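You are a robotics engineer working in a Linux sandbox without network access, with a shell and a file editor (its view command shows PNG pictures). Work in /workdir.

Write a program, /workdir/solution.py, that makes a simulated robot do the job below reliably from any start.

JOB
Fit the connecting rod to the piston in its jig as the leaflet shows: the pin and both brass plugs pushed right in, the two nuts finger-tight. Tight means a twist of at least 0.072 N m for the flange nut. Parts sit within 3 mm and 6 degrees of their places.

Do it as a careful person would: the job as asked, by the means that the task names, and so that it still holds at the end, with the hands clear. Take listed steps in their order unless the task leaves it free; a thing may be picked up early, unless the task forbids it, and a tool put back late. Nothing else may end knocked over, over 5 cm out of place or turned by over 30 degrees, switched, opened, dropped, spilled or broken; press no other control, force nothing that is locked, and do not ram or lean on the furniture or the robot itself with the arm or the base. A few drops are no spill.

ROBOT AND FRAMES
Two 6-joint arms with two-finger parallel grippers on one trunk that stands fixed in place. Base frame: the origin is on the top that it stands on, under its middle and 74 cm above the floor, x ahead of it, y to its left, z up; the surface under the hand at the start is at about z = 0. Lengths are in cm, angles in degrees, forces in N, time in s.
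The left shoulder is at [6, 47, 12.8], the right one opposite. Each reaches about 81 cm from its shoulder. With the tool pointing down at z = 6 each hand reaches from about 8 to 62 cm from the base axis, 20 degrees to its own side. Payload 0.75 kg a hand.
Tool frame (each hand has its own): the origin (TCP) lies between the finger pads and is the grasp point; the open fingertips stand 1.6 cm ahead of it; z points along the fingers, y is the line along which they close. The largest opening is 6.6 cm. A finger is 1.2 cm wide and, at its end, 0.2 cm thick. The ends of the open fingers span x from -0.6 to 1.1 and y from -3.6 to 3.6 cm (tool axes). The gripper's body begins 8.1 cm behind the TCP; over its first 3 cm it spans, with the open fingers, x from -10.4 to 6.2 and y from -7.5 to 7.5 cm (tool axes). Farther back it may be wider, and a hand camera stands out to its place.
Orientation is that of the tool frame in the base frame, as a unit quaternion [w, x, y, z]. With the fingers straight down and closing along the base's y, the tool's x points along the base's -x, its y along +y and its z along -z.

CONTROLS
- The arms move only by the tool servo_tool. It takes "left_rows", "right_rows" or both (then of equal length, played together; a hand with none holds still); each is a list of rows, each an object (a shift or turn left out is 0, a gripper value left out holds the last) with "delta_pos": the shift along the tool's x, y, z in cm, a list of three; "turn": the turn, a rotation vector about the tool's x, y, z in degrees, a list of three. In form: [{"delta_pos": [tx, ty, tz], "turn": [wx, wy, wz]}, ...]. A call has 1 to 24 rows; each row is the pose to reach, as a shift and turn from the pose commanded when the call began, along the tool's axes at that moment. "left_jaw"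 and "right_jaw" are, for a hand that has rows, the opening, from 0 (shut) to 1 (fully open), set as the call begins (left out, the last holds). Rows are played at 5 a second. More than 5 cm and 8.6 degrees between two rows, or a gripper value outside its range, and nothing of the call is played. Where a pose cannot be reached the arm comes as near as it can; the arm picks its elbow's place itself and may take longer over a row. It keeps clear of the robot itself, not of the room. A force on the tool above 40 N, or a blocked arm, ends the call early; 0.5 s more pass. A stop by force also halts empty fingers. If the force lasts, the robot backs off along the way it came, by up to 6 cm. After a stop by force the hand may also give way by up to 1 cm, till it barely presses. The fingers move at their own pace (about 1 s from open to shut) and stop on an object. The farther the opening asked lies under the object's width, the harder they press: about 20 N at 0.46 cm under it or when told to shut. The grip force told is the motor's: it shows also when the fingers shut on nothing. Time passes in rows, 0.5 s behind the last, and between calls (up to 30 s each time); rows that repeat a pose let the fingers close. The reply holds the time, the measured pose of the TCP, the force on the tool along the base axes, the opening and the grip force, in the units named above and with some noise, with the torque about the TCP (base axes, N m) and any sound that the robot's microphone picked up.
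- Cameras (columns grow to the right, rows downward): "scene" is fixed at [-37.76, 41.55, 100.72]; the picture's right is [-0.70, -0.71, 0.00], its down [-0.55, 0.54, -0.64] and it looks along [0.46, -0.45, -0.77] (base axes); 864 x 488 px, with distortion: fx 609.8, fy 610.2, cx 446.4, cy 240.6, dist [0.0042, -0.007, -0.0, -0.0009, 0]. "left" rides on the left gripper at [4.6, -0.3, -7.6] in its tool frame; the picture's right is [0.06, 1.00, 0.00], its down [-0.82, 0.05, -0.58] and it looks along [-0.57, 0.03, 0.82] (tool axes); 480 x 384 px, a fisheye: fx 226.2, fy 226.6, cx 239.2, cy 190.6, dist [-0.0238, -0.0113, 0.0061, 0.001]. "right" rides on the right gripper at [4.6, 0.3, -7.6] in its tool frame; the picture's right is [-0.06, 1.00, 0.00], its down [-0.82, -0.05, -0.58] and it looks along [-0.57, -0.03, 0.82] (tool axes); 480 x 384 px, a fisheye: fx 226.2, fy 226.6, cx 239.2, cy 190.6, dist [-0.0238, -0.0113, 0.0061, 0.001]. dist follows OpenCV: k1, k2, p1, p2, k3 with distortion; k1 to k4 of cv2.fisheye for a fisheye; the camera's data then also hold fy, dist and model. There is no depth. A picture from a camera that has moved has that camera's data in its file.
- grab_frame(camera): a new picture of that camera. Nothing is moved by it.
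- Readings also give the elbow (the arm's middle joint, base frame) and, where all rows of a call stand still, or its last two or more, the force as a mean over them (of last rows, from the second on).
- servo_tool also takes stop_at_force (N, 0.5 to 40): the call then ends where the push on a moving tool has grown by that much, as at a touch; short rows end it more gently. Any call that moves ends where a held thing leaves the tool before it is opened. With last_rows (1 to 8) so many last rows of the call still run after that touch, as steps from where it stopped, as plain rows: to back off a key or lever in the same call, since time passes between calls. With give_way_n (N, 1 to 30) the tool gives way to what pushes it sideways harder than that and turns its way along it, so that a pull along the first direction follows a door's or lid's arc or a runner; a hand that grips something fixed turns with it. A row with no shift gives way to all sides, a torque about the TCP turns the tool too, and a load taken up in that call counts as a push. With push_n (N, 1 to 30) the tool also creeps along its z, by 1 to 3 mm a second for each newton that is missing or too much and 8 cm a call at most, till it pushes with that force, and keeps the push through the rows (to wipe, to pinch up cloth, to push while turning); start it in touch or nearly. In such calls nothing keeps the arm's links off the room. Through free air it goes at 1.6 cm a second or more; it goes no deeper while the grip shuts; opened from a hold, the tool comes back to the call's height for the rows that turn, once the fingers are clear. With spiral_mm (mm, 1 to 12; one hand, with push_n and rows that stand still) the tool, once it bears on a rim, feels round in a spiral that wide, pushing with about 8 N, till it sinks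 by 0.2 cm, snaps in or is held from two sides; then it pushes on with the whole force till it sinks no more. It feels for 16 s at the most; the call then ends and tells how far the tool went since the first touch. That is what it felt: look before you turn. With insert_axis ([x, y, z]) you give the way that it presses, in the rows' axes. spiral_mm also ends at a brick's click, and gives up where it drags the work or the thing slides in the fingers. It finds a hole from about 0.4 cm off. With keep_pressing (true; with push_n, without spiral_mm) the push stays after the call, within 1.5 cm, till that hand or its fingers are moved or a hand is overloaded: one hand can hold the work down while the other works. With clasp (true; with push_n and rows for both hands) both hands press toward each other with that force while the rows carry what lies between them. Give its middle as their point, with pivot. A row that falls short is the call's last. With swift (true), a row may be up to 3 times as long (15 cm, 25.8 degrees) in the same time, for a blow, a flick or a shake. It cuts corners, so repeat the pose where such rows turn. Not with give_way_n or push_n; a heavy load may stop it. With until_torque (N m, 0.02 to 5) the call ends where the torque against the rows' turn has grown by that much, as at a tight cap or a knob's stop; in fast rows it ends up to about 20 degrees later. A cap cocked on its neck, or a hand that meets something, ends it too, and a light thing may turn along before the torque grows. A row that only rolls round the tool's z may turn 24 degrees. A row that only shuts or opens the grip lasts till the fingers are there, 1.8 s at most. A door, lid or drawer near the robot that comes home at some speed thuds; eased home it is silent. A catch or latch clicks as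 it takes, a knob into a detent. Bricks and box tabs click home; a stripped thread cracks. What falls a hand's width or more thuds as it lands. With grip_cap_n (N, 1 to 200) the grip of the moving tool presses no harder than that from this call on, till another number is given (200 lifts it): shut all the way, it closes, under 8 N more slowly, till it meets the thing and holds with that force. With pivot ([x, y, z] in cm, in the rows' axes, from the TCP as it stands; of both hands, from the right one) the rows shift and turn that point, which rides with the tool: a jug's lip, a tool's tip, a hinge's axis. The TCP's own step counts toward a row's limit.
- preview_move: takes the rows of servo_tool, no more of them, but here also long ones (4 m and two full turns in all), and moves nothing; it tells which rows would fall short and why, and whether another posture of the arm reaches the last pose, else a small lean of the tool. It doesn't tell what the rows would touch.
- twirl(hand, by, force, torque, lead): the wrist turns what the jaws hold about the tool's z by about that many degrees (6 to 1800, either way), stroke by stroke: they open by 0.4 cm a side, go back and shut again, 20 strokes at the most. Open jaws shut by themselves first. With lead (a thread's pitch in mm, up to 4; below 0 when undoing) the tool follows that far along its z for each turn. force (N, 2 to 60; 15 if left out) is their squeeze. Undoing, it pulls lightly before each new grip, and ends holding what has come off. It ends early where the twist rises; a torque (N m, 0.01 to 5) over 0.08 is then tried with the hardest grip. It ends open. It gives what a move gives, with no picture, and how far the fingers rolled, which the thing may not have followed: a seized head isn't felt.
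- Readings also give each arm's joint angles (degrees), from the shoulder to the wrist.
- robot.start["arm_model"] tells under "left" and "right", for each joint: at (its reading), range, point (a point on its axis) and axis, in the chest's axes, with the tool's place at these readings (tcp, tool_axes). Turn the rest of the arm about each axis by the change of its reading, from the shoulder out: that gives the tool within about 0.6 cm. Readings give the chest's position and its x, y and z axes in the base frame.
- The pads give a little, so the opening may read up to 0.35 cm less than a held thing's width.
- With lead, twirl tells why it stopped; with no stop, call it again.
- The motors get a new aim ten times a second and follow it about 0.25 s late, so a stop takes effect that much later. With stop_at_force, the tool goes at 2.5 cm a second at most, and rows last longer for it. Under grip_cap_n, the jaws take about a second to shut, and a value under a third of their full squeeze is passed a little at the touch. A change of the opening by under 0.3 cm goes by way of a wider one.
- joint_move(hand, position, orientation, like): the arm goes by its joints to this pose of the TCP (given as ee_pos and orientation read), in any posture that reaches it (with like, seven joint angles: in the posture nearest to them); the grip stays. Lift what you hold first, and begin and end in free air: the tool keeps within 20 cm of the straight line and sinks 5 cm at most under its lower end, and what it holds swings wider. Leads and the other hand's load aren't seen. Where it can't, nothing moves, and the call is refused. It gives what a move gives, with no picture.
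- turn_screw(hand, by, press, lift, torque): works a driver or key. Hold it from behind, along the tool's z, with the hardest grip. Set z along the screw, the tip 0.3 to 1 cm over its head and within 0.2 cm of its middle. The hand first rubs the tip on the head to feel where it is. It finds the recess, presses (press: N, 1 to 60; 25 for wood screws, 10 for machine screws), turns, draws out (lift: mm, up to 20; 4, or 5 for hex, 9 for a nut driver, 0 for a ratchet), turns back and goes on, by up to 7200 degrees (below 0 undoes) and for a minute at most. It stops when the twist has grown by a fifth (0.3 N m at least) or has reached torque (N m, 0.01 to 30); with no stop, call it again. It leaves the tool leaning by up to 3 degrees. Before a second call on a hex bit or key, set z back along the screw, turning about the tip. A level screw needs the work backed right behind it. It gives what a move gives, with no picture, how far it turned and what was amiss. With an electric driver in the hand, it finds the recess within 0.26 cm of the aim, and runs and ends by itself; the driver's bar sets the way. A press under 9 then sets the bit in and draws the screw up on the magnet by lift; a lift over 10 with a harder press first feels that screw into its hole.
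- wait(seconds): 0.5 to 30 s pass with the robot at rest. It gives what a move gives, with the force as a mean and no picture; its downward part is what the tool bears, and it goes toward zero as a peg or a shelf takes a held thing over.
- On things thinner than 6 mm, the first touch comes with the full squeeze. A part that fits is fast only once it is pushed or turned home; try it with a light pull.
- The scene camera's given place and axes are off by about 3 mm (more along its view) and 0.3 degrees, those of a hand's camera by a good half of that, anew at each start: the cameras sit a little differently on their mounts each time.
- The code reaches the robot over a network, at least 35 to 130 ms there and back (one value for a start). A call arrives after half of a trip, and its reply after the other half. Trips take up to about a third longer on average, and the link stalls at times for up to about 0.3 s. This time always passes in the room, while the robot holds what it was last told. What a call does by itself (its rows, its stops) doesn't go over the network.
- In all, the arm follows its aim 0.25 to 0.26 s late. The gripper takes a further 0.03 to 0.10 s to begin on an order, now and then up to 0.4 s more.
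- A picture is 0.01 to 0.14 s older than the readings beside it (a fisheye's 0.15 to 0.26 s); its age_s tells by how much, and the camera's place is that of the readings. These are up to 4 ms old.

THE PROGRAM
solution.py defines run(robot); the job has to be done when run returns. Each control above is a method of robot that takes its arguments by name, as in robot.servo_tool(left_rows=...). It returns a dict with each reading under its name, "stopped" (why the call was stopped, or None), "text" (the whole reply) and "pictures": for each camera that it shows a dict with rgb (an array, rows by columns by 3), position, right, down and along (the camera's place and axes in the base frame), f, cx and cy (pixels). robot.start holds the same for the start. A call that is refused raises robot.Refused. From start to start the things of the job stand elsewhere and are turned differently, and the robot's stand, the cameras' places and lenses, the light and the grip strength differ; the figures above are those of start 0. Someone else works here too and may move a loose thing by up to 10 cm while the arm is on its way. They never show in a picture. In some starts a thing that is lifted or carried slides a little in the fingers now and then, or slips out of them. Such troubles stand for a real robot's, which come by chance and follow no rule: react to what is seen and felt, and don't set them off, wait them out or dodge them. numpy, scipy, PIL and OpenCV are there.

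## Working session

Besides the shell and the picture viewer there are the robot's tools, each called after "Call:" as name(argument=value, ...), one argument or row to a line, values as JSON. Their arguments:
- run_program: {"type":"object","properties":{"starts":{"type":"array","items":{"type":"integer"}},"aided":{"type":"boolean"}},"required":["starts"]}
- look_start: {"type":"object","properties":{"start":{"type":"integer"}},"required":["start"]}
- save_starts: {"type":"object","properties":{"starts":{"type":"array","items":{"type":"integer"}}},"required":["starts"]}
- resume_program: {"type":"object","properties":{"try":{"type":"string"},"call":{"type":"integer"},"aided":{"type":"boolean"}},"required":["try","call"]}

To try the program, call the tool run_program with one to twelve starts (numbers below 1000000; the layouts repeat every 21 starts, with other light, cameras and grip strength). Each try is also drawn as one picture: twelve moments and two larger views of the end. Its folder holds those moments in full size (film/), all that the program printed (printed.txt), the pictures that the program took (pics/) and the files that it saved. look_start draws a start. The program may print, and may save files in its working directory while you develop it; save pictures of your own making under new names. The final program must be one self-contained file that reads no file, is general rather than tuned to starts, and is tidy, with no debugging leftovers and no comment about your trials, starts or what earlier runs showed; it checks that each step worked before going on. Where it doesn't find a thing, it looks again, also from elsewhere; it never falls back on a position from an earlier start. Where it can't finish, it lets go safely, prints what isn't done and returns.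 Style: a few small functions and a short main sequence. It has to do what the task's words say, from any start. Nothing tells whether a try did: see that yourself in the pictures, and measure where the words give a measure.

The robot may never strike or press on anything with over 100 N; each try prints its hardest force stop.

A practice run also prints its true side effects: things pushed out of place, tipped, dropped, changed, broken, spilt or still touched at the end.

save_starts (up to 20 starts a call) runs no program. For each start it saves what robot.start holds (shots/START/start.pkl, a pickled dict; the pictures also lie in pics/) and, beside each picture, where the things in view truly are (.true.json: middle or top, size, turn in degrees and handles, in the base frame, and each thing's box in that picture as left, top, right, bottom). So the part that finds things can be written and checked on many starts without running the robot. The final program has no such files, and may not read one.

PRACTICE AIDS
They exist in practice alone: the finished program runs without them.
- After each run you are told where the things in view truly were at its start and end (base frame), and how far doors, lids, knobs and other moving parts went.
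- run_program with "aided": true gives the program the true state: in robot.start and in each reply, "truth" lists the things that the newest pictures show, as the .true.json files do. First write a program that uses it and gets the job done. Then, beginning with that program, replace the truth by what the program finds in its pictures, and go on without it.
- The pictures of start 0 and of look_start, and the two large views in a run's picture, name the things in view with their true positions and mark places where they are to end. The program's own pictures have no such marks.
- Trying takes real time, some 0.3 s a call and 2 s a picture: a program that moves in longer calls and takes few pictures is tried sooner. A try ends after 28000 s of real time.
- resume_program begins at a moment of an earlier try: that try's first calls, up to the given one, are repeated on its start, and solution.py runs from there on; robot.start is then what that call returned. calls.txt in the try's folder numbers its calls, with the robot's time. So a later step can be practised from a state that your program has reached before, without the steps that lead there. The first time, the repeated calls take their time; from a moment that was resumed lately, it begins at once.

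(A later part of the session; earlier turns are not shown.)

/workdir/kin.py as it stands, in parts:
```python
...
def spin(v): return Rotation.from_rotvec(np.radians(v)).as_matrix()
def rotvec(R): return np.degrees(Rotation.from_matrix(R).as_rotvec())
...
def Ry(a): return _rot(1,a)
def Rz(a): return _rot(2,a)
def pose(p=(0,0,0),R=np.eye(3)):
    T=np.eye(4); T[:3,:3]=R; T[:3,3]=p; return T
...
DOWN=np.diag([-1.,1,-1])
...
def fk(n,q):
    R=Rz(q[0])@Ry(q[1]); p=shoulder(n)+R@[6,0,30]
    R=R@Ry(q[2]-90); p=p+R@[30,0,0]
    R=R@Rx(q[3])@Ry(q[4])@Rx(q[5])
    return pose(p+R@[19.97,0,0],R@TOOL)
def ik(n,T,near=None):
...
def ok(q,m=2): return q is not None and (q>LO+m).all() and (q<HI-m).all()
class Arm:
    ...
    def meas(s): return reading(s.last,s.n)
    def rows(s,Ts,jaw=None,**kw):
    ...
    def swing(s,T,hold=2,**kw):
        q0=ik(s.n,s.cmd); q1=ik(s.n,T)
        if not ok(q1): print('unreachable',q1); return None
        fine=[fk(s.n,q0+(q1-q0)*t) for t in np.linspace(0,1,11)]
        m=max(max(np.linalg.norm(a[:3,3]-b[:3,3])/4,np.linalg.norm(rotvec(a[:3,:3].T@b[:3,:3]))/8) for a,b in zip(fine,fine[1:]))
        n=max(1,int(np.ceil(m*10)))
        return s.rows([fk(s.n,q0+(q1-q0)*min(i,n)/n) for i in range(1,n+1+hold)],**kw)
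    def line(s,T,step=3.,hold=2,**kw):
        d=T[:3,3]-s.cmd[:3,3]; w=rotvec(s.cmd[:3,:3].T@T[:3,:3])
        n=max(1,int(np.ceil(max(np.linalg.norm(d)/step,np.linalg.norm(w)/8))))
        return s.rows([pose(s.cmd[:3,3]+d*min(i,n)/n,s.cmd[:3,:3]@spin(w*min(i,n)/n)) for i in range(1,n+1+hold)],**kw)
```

View /workdir/tmp/a.png

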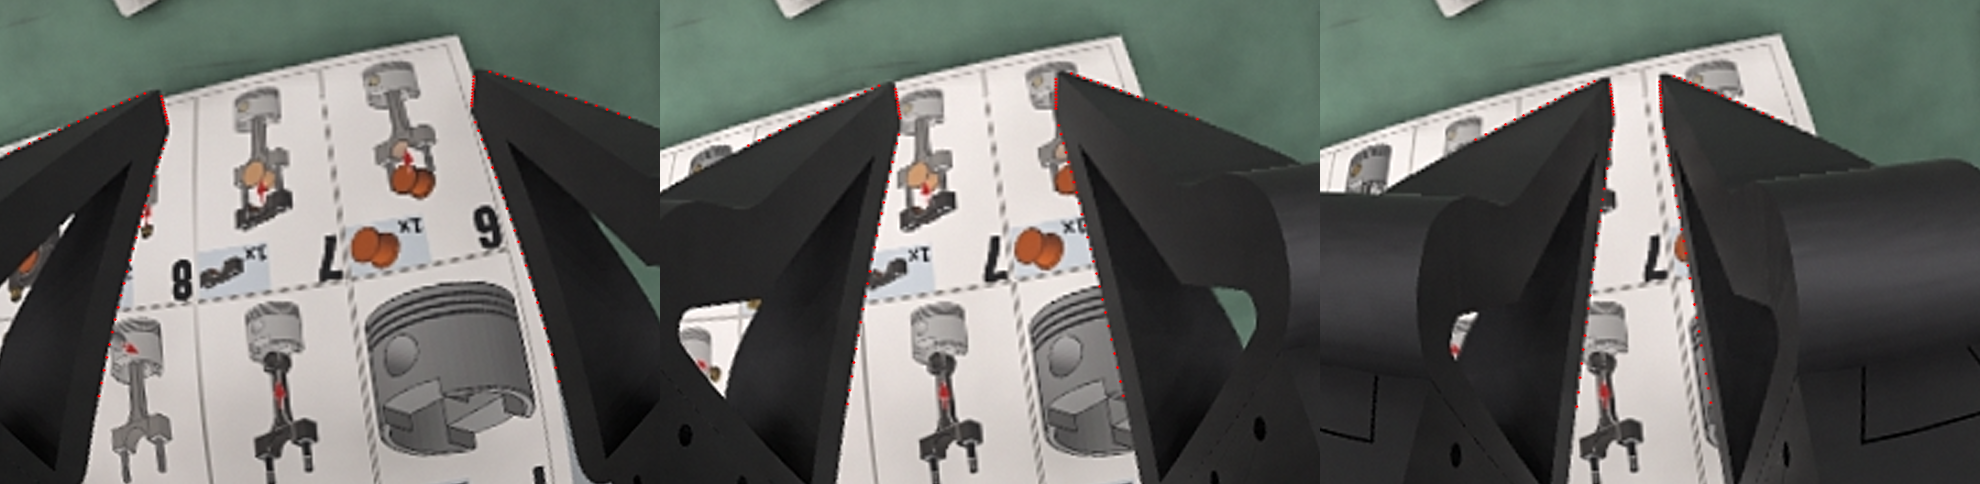

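```bash
cd /workdir
cat > solution.py <<'EOF'
import sys; sys.path.insert(0,'/workdir')
from kin import *
np.set_printoptions(precision=2,suppress=True,linewidth=200)
def run(robot):
    a=Arm(robot,'right'); rng=np.random.default_rng(0)
    B=pose([24,-5,22],Rz(90)@DOWN)
    a.swing(B); 
    for ax in range(3):
        o=[]
        for d in [.3,.6,.65,.7,.75,.8,.85,.9,.95,1.,.9,.8,.7,.6,.5,.4,.3,.2,.1,0]:
            a.line(pose(np.eye(3)[ax]*d)@B,hold=0); o.append(a.meas()[:3,3]-B[:3,3])
        print('axis',ax); print(np.array(o).T)
    for t in (1,3):
        a.last=robot.wait(seconds=t); print('creep',a.meas()[:3,3]-B[:3,3])
    q=ik('right',B)
    for amp,n in((1.5,8),(2.5,14)):
      for k in range(4):
        a.line(pose(rng.normal(size=3)*2)@B,hold=0); a.line(B,hold=0); e0=a.meas()[:3,3]-B[:3,3]
        a.rows([fk('right',q+np.array([.3,.65,.45,.3,.3,.3])*amp*(1-i/n)*(-1)**i*1.5) for i in range(n)]+[B]); print('dither',amp,e0,a.meas()[:3,3]-B[:3,3],rotvec(a.meas()[:3,:3]@B[:3,:3].T))
    B=pose([28,-14,3],Rz(90)@DOWN); a.swing(B,jaw=0)
    for z in [2.5,2,1.6,1.2,.8,.4,0,-.4,-.8,-.4,0,.4,.8,1.2,1.6,2,2.5]:
        a.line(pose([28,-14,z],B[:3,:3]),hold=1); print(z,a.meas()[:3,3],a.last['right_force'],rotvec(a.meas()[:3,:3]@B[:3,:3].T))
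EOF
```

```text
(no output)
```

Call:
run_program(
  starts=[5],
)

```text
start 5: the program crashed; ended at 71 s after 78 calls; force stops 0; side effects: none; picture: runs/011_start5/film.png
truly, at the start (base frame, cm): connecting rod middle [33.5, 15.4, 9.0], turned -98.0 degrees; gudgeon pin middle [3.1, 25.1, 0.8], turned -36.0 degrees; pin plug middle [12.2, 10.9, 0.7], turned 37.0 degrees; pin plug middle [18.3, 35.6, 1.0], turned -11.0 degrees; rod shell middle [15.8, -19.7, 0.8], turned -90.0 degrees; setting mandrel middle [9.8, -12.7, 1.7], turned 122.0 degrees; rod cap middle [32.1, 4.1, 1.1], turned -34.0 degrees; flange nut middle [-0.5, -25.6, 0.5], turned -112.0 degrees; flange nut middle [3.5, -26.5, 0.5], turned 61.0 degrees; rod holder middle [33.5, 15.4, 6.1], turned -98.0 degrees; leaflet middle [51.5, -17.0, 13.3], turned -94.0 degrees; mandrel holder middle [21.0, -24.0, 1.1], turned -90.0 degrees; piston middle [16.0, 0.0, 7.1], turned -90.0 degrees; nut holder middle [9.0, -29.0, 0.9], turned -90.0 degrees; pin holder middle [15.2, 30.4, 1.1], turned -74.0 degrees
truly, at the end (base frame, cm): connecting rod middle [33.5, 15.4, 9.0], turned -98.0 degrees; gudgeon pin middle [3.1, 25.1, 0.8], turned -36.0 degrees; pin plug middle [12.2, 10.9, 0.7], turned 37.0 degrees; pin plug middle [18.3, 35.6, 1.0], turned -11.0 degrees; rod shell middle [15.8, -19.7, 0.8], turned -90.0 degrees; setting mandrel middle [9.8, -12.7, 1.7], turned 122.0 degrees; rod cap middle [32.1, 4.1, 1.1], turned -34.0 degrees; flange nut middle [-0.5, -25.6, 0.5], turned -112.0 degrees; flange nut middle [3.5, -26.5, 0.5], turned 61.0 degrees; piston middle [16.0, 0.0, 7.1], turned -90.0 degrees; rod holder middle [33.5, 15.4, 6.1], turned -98.0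 degrees; mandrel holder middle [21.0, -24.0, 1.1], turned -90.0 degrees; leaflet middle [51.5, -17.0, 13.3], turned -94.0 degrees; nut holder middle [9.0, -29.0, 0.9], turned -90.0 degrees; pin holder middle [15.2, 30.4, 1.1], turned -74.0 degrees
axis 0
[[ 0.23  0.35  0.44  0.45  0.45  0.49  0.52  0.59  0.62  0.63  0.64  0.63  0.64  0.64  0.66  0.66  0.65  0.47  0.47  0.33]
 [-0.09  0.   -0.02 -0.01 -0.01 -0.01 -0.01  0.02  0.03  0.03  0.03  0.01  0.02  0.02  0.05  0.06  0.04  0.06  0.06  0.09]
 [ 0.05 -0.02 -0.02 -0.01  0.   -0.08 -0.08 -0.03 -0.02 -0.02 -0.01 -0.01  0.    0.   -0.01 -0.02 -0.12 -0.25 -0.25 -0.33]]
axis 1
[[ 0.2   0.17  0.19  0.18  0.14  0.16  0.16  0.16  0.17  0.17  0.18  0.18  0.18  0.16  0.11  0.12  0.07  0.05 -0.01 -0.02]
 [ 0.12  0.31  0.47  0.47  0.52  0.6   0.61  0.62  0.7   0.74  0.71  0.71  0.73  0.76  0.68  0.68  0.56  0.46  0.37  0.34]
 [-0.31 -0.07  0.03  0.03 -0.04 -0.02 -0.01 -0.01 -0.11 -0.1  -0.08 -0.08 -0.09 -0.23 -0.38 -0.47 -0.69 -0.71 -0.71 -0.7 ]]
axis 2
[[-0.07 -0.12 -0.11 -0.12 -0.12 -0.12 -0.11 -0.09 -0.08 -0.09 -0.08 -0.07 -0.01 -0.01 -0.01  0.01  0.    0.03  0.03  0.04]
 [ 0.17  0.05  0.06  0.02  0.03  0.02  0.04  0.08  0.09  0.09  0.1   0.16  0.2   0.21  0.21  0.23  0.21  0.27  0.23  0.25]
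 [-0.66 -0.47 -0.42 -0.34 -0.2  -0.17 -0.15  0.17  0.19  0.35  0.38  0.38  0.39  0.26  0.16  0.01 -0.03 -0.03 -0.31 -0.32]]
creep [ 0.04  0.24 -0.32]
creep [ 0.05  0.21 -0.33]
dither 1.5 [ 0.25  0.13 -0.36] [ 0.03 -0.02 -0.24] [-0.65 -0.16 -0.16]
dither 1.5 [ 0.2  -0.38  0.01] [-0.05  0.09 -0.43] [-0.73 -0.24  0.  ]
dither 1.5 [ 0.32  0.18 -0.61] [-0.06 -0.01 -0.51] [-1.05  0.08  0.  ]
dither 1.5 [-0.2  -0.34 -0.03] [ 0.02  0.04 -0.32] [-0.73 -0.08 -0.16]
Traceback (most recent call last):
  File "solution.py", line 19, in run
    a.rows([fk('right',q+np.array([.3,.65,.45,.3,.3,.3])*amp*(1-i/n)*(-1)**i*1.5) for i in range(n)]+[B]); print('dither',amp,e0,a.meas()[:3,3]-B[:3,3],rotvec(a.meas()[:3,:3]@B[:3,:3].T))
    ~~~~~~^^^^^^^^^^^^^^^^^^^^^^^^^^^^^^^^^^^^^^^^^^^^^^^^^^^^^^^^^^^^^^^^^^^^^^^^^^^^^^^^^^^^^^^^^^^^^^^
  File "/workdir/kin.py", line 47, in rows
    s.last=s.r.servo_tool(**a,**kw); s.cmd=Ts[k:k+24][-1]
           ~~~~~~~~~~~~~~^^^^^^^^^^
Refused: row 2 steps farther than a row can; nothing moved
```

```bash
cd /workdir; cat > solution.py <<'EOF'
import sys; sys.path.insert(0,'/workdir')
from kin import *
np.set_printoptions(precision=2,suppress=True,linewidth=200)
def run(robot):
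    a=Arm(robot,'right'); rng=np.random.default_rng(0)
    B=pose([24,-5,22],Rz(90)@DOWN)
    a.swing(B); q=ik('right',B); sg=np.sign(ik('right',pose([0,0,-1])@B)-q); back=-sg*np.array([1.,1.8,1.4,1.2,1.2,1.2])
    for name,prof in (('fast',[1,1,0,0]),('slow',[1,1,.6,.3,.1,0,0])):
        c=q.copy()
        for k in range(8):
            a.rows([fk('right',c+back*t) for t in prof]); e=ik('right',a.meas())-q
            print(name,a.meas()[:3,3]-B[:3,3],e,c-q)
            c-=e*(1 if k==0 else .6)
    print('nudges')
    for j in (0,1,2,3,4):
        o=[]
        for k in range(10):
            c[j]+=sg[j]*.07; a.rows([fk('right',c)]); o.append(ik('right',a.meas())[j]-q[j])
        print(j,np.array(o))
    B=pose([28,-14,3],Rz(90)@DOWN); a.swing(B,jaw=0)
    for z in [2.5,2,1.6,1.2,.8,.4,0,-.4,-.8,0,.8,1.6,2,2.5]:
        a.line(pose([28,-14,z],B[:3,:3]),hold=1); print(z,a.meas()[:3,3],a.last['right_force'],rotvec(a.meas()[:3,:3]@B[:3,:3].T))
EOF
```

```text
(no output)
```

Call:
run_program(
  starts=[5],
)

```text
start 5: the program ran to its end; ended at 83 s after 82 calls; force stops 1, the hardest at 46 N; side effects: none; picture: runs/012_start5/film.png
truly, at the start (base frame, cm): connecting rod middle [33.5, 15.4, 9.0], turned -98.0 degrees; gudgeon pin middle [3.1, 25.1, 0.8], turned -36.0 degrees; pin plug middle [12.2, 10.9, 0.7], turned 37.0 degrees; pin plug middle [18.3, 35.6, 1.0], turned -11.0 degrees; rod shell middle [15.8, -19.7, 0.8], turned -90.0 degrees; setting mandrel middle [9.8, -12.7, 1.7], turned 122.0 degrees; rod cap middle [32.1, 4.1, 1.1], turned -34.0 degrees; flange nut middle [-0.5, -25.6, 0.5], turned -112.0 degrees; flange nut middle [3.5, -26.5, 0.5], turned 61.0 degrees; rod holder middle [33.5, 15.4, 6.1], turned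 -98.0 degrees; leaflet middle [51.5, -17.0, 13.3], turned -94.0 degrees; mandrel holder middle [21.0, -24.0, 1.1], turned -90.0 degrees; piston middle [16.0, 0.0, 7.1], turned -90.0 degrees; nut holder middle [9.0, -29.0, 0.9], turned -90.0 degrees; pin holder middle [15.2, 30.4, 1.1], turned -74.0 degrees
truly, at the end (base frame, cm): connecting rod middle [33.5, 15.4, 9.0], turned -98.0 degrees; gudgeon pin middle [3.1, 25.1, 0.8], turned -36.0 degrees; pin plug middle [12.2, 10.9, 0.7], turned 37.0 degrees; pin plug middle [18.3, 35.6, 1.0], turned -11.0 degrees; rod shell middle [15.8, -19.7, 0.8], turned -90.0 degrees; setting mandrel middle [9.8, -12.7, 1.7], turned 122.0 degrees; rod cap middle [32.1, 4.1, 1.1], turned -34.0 degrees; flange nut middle [-0.5, -25.6, 0.5], turned -112.0 degrees; flange nut middle [3.5, -26.5, 0.5], turned 61.0 degrees; mandrel holder middle [21.0, -24.0, 1.1], turned -90.0 degrees; piston middle [16.0, 0.0, 7.1], turned -90.0 degrees; nut holder middle [9.0, -29.0, 0.9], turned -90.0 degrees; leaflet middle [51.5, -17.0, 13.3], turned -94.0 degrees; rod holder middle [33.5, 15.4, 6.1], turned -98.0 degrees; pin holder middle [15.2, 30.4, 1.1], turned -74.0 degrees
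[ 0.15 -0.01  0.09  0.04  0.03  0.16] [ 0.04 -1.15  0.44  0.56 -0.18 -0.07]
fast [-0.1   0.07  0.05] [ 0.12 -0.05 -0.02  0.06 -0.08  0.13] [-0.05 -1.14  0.38  0.53 -0.2  -0.16]
fast [-0.16  0.01 -0.02] [ 0.18  0.16 -0.21  0.02  0.41  0.18] [-0.12 -1.11  0.4   0.49 -0.15 -0.24]
slow [ 0.09  0.17 -0.63] [ 0.15  1.04 -0.38 -0.38  0.24  0.11] [0. 0. 0. 0. 0. 0.]
slow [-0.04  0.17  0.  ] [ 0.11  0.42 -0.64  0.04  0.33  0.12] [-0.15 -1.04  0.38  0.38 -0.24 -0.11]
slow [-0.08 -0.01 -0.01] [ 0.13 -0.06  0.11 -0.11 -0.01  0.12] [-0.21 -1.29  0.76  0.36 -0.44 -0.18]
slow [-0.1   0.09 -0.07] [ 0.14  0.17 -0.13  0.04  0.06  0.15] [-0.29 -1.25  0.69  0.42 -0.43 -0.25]
slow [-0.06  0.06 -0.04] [ 0.12 -0.02  0.11 -0.04 -0.19 -0.05] [-0.38 -1.35  0.77  0.4  -0.47 -0.34]
slow [-0.02 -0.05 -0.02] [-0.   -0.13  0.24  0.   -0.11 -0.16] [-0.45 -1.34  0.71  0.42 -0.35 -0.31]
slow [ 0.02  0.   -0.06] [-0.01  0.21 -0.21 -0.02  0.25 -0.1 ] [-0.45 -1.26  0.56  0.42 -0.29 -0.21]
slow [ 0.04 -0.06  0.01] [-0.02 -0.35  0.51 -0.13 -0.48 -0.03] [-0.44 -1.39  0.69  0.43 -0.44 -0.15]
nudges
0 [-0.02 -0.03 -0.03 -0.03 -0.07 -0.07 -0.06 -0.06 -0.06 -0.06]
1 [-0.39 -0.38 -0.4  -0.41 -0.49 -0.49 -0.49 -0.52 -0.52 -0.51]
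2 [ 0.02 -0.11  0.07  0.1   0.21  0.26  0.27  0.8   0.91  0.91]
3 [0.09 0.09 0.09 0.09 0.09 0.09 0.09 0.09 0.09 0.09]
4 [-0.32 -0.31 -0.31 -0.28 -0.28 -0.26 -0.24 -0.19 -0.72 -0.81]
2.5 [ 28.08 -13.93   2.48] [0.4, 1.5, -0.4] [-0.16 -0.32  0.16]
2 [ 28.13 -13.88   2.35] [0.1, 1.3, 0.9] [ 0.32 -0.49  0.16]
1.6 [ 28.19 -13.81   2.07] [-0.2, 0.5, 2.1] [ 0.4  -0.57  0.08]
1.2 [ 28.2  -13.8    1.69] [-0.4, 0.0, 1.3] [ 0.49 -0.65  0.08]
0.8 [ 28.2  -13.8    1.64] [-2.6, -3.3, 10.6] [ 0.49 -0.65  0.08]
0.4 [ 28.2  -13.79   1.64] [-3.8, -5.3, 19.1] [ 0.49 -0.65  0.08]
0 [ 28.19 -13.79   1.64] [-6.4, -8.0, 25.6] [ 0.49 -0.65  0.08]
-0.4 [ 28.19 -13.79   1.64] [-8.8, -10.3, 32.9] [ 0.65 -0.65  0.16]
  !! ['stops so far: 1, the hardest at 46 N', 'stopped in row 2 (right hand): the force on the tool passed its limit at 46 N (the readings are from after the stop); the commanded pose is now the measured one']
-0.8 [ 28.41 -13.91   1.65] [-0.2, 0.8, 0.1] [ 0.73 -0.73 -0.32]
0 [ 28.44 -13.86   1.63] [-2.3, -6.6, 24.3] [ 0.89 -0.89 -0.32]
0.8 [ 28.44 -13.86   1.64] [0.8, -2.9, 11.1] [ 0.89 -0.89 -0.32]
1.6 [ 27.99 -14.06   1.63] [-0.7, -1.0, 1.0] [-0.08 -0.24  0.16]
2 [ 27.88 -14.2    1.65] [-0.3, -1.9, -1.5] [-0.73  0.08  0.16]
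2.5 [ 27.78 -14.33   1.78] [0.1, -1.0, -2.4] [-1.13  0.49  0.16]
```

```bash
cd /workdir
python3 - <<'EOF'
import json,pickle
T={}
for s in range(20):
    th={}
    for k in [s]+[x for x in (21,22,26,35,42,56) if x%21==s]:
      for c in ['scene','left','right']:
        for t in json.load(open(f'/workdir/shots/{k}/pics/000_{c}.true.json'))['things']:
            th[(t['name'],round(t['centre'][0]/3),round(t['centre'][1]/3))]=t
    T[s]=list(th.values())
pickle.dump(T,open('/workdir/truth.pkl','wb'))
EOF
cat > solution.py <<'EOF'
import sys; sys.path.insert(0,'/workdir')
from kin import *
import pickle
CAM=np.array([4.6,0,-7.6]); 
def view(T,az,el,dist,off=25):
    R=Rz(az)@Ry(-(90-el)+off)@DOWN; d=Rz(az)@np.array([np.cos(np.radians(el)),0,-np.sin(np.radians(el))])
    return pose(np.array(T)-d*dist-R@CAM,R)
def run(robot):
    out=[]; arms=[Arm(robot,'left'),Arm(robot,'right')]; truth=list(robot.start['truth'])
    def shot(a,tag):
        g=robot.grab_frame(camera=a.n); truth.extend(g['truth']); out.append((a.n,a.last,g['pictures'][a.n],tag))
    for a,s in zip(arms,(1,-1)):
        a.line(pose([*a.cmd[:2,3],max(a.cmd[2,3],30)],a.cmd[:3,:3]),hold=0)
        a.swing(pose([28,42*s,30],DOWN),hold=0)
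    for a,s in zip(arms,(1,-1)):
        for x,y,yaw in [(28,42,0),(33,20,0),(19,16,0),(4,22,0)]:
            a.swing(pose([x,y*s,30],Rz(-yaw*s)@DOWN),hold=1); shot(a,'survey')
        a.swing(pose([22,33*s,30],Rz(-60*s)@DOWN),hold=0)
    out.append(('scene',None,robot.grab_frame(camera='scene')['pictures']['scene'],'scene'))
    J=[t['centre'] for t in truth if t['name']=='piston'][0]
    for a,s in zip(arms,(1,-1)):
        for az,el,dist in [(90,45,34),(125,55,30),(60,60,29),(90,68,27)]:
            for back in range(0,30,2):
                T=view([J[0],J[1],9],-az*s,el-back,dist+back*.3)
                if ok(ik(a.n,T),4): break
            a.swing(T,hold=1); shot(a,'jig'); print(a.n,az,el,back,T[:3,3].round(1))
        a.swing(pose([22,33*s,30],Rz(-60*s)@DOWN),hold=0)
    pickle.dump((out,truth),open('out.pkl','wb'))
EOF
```

```text
(no output)
```

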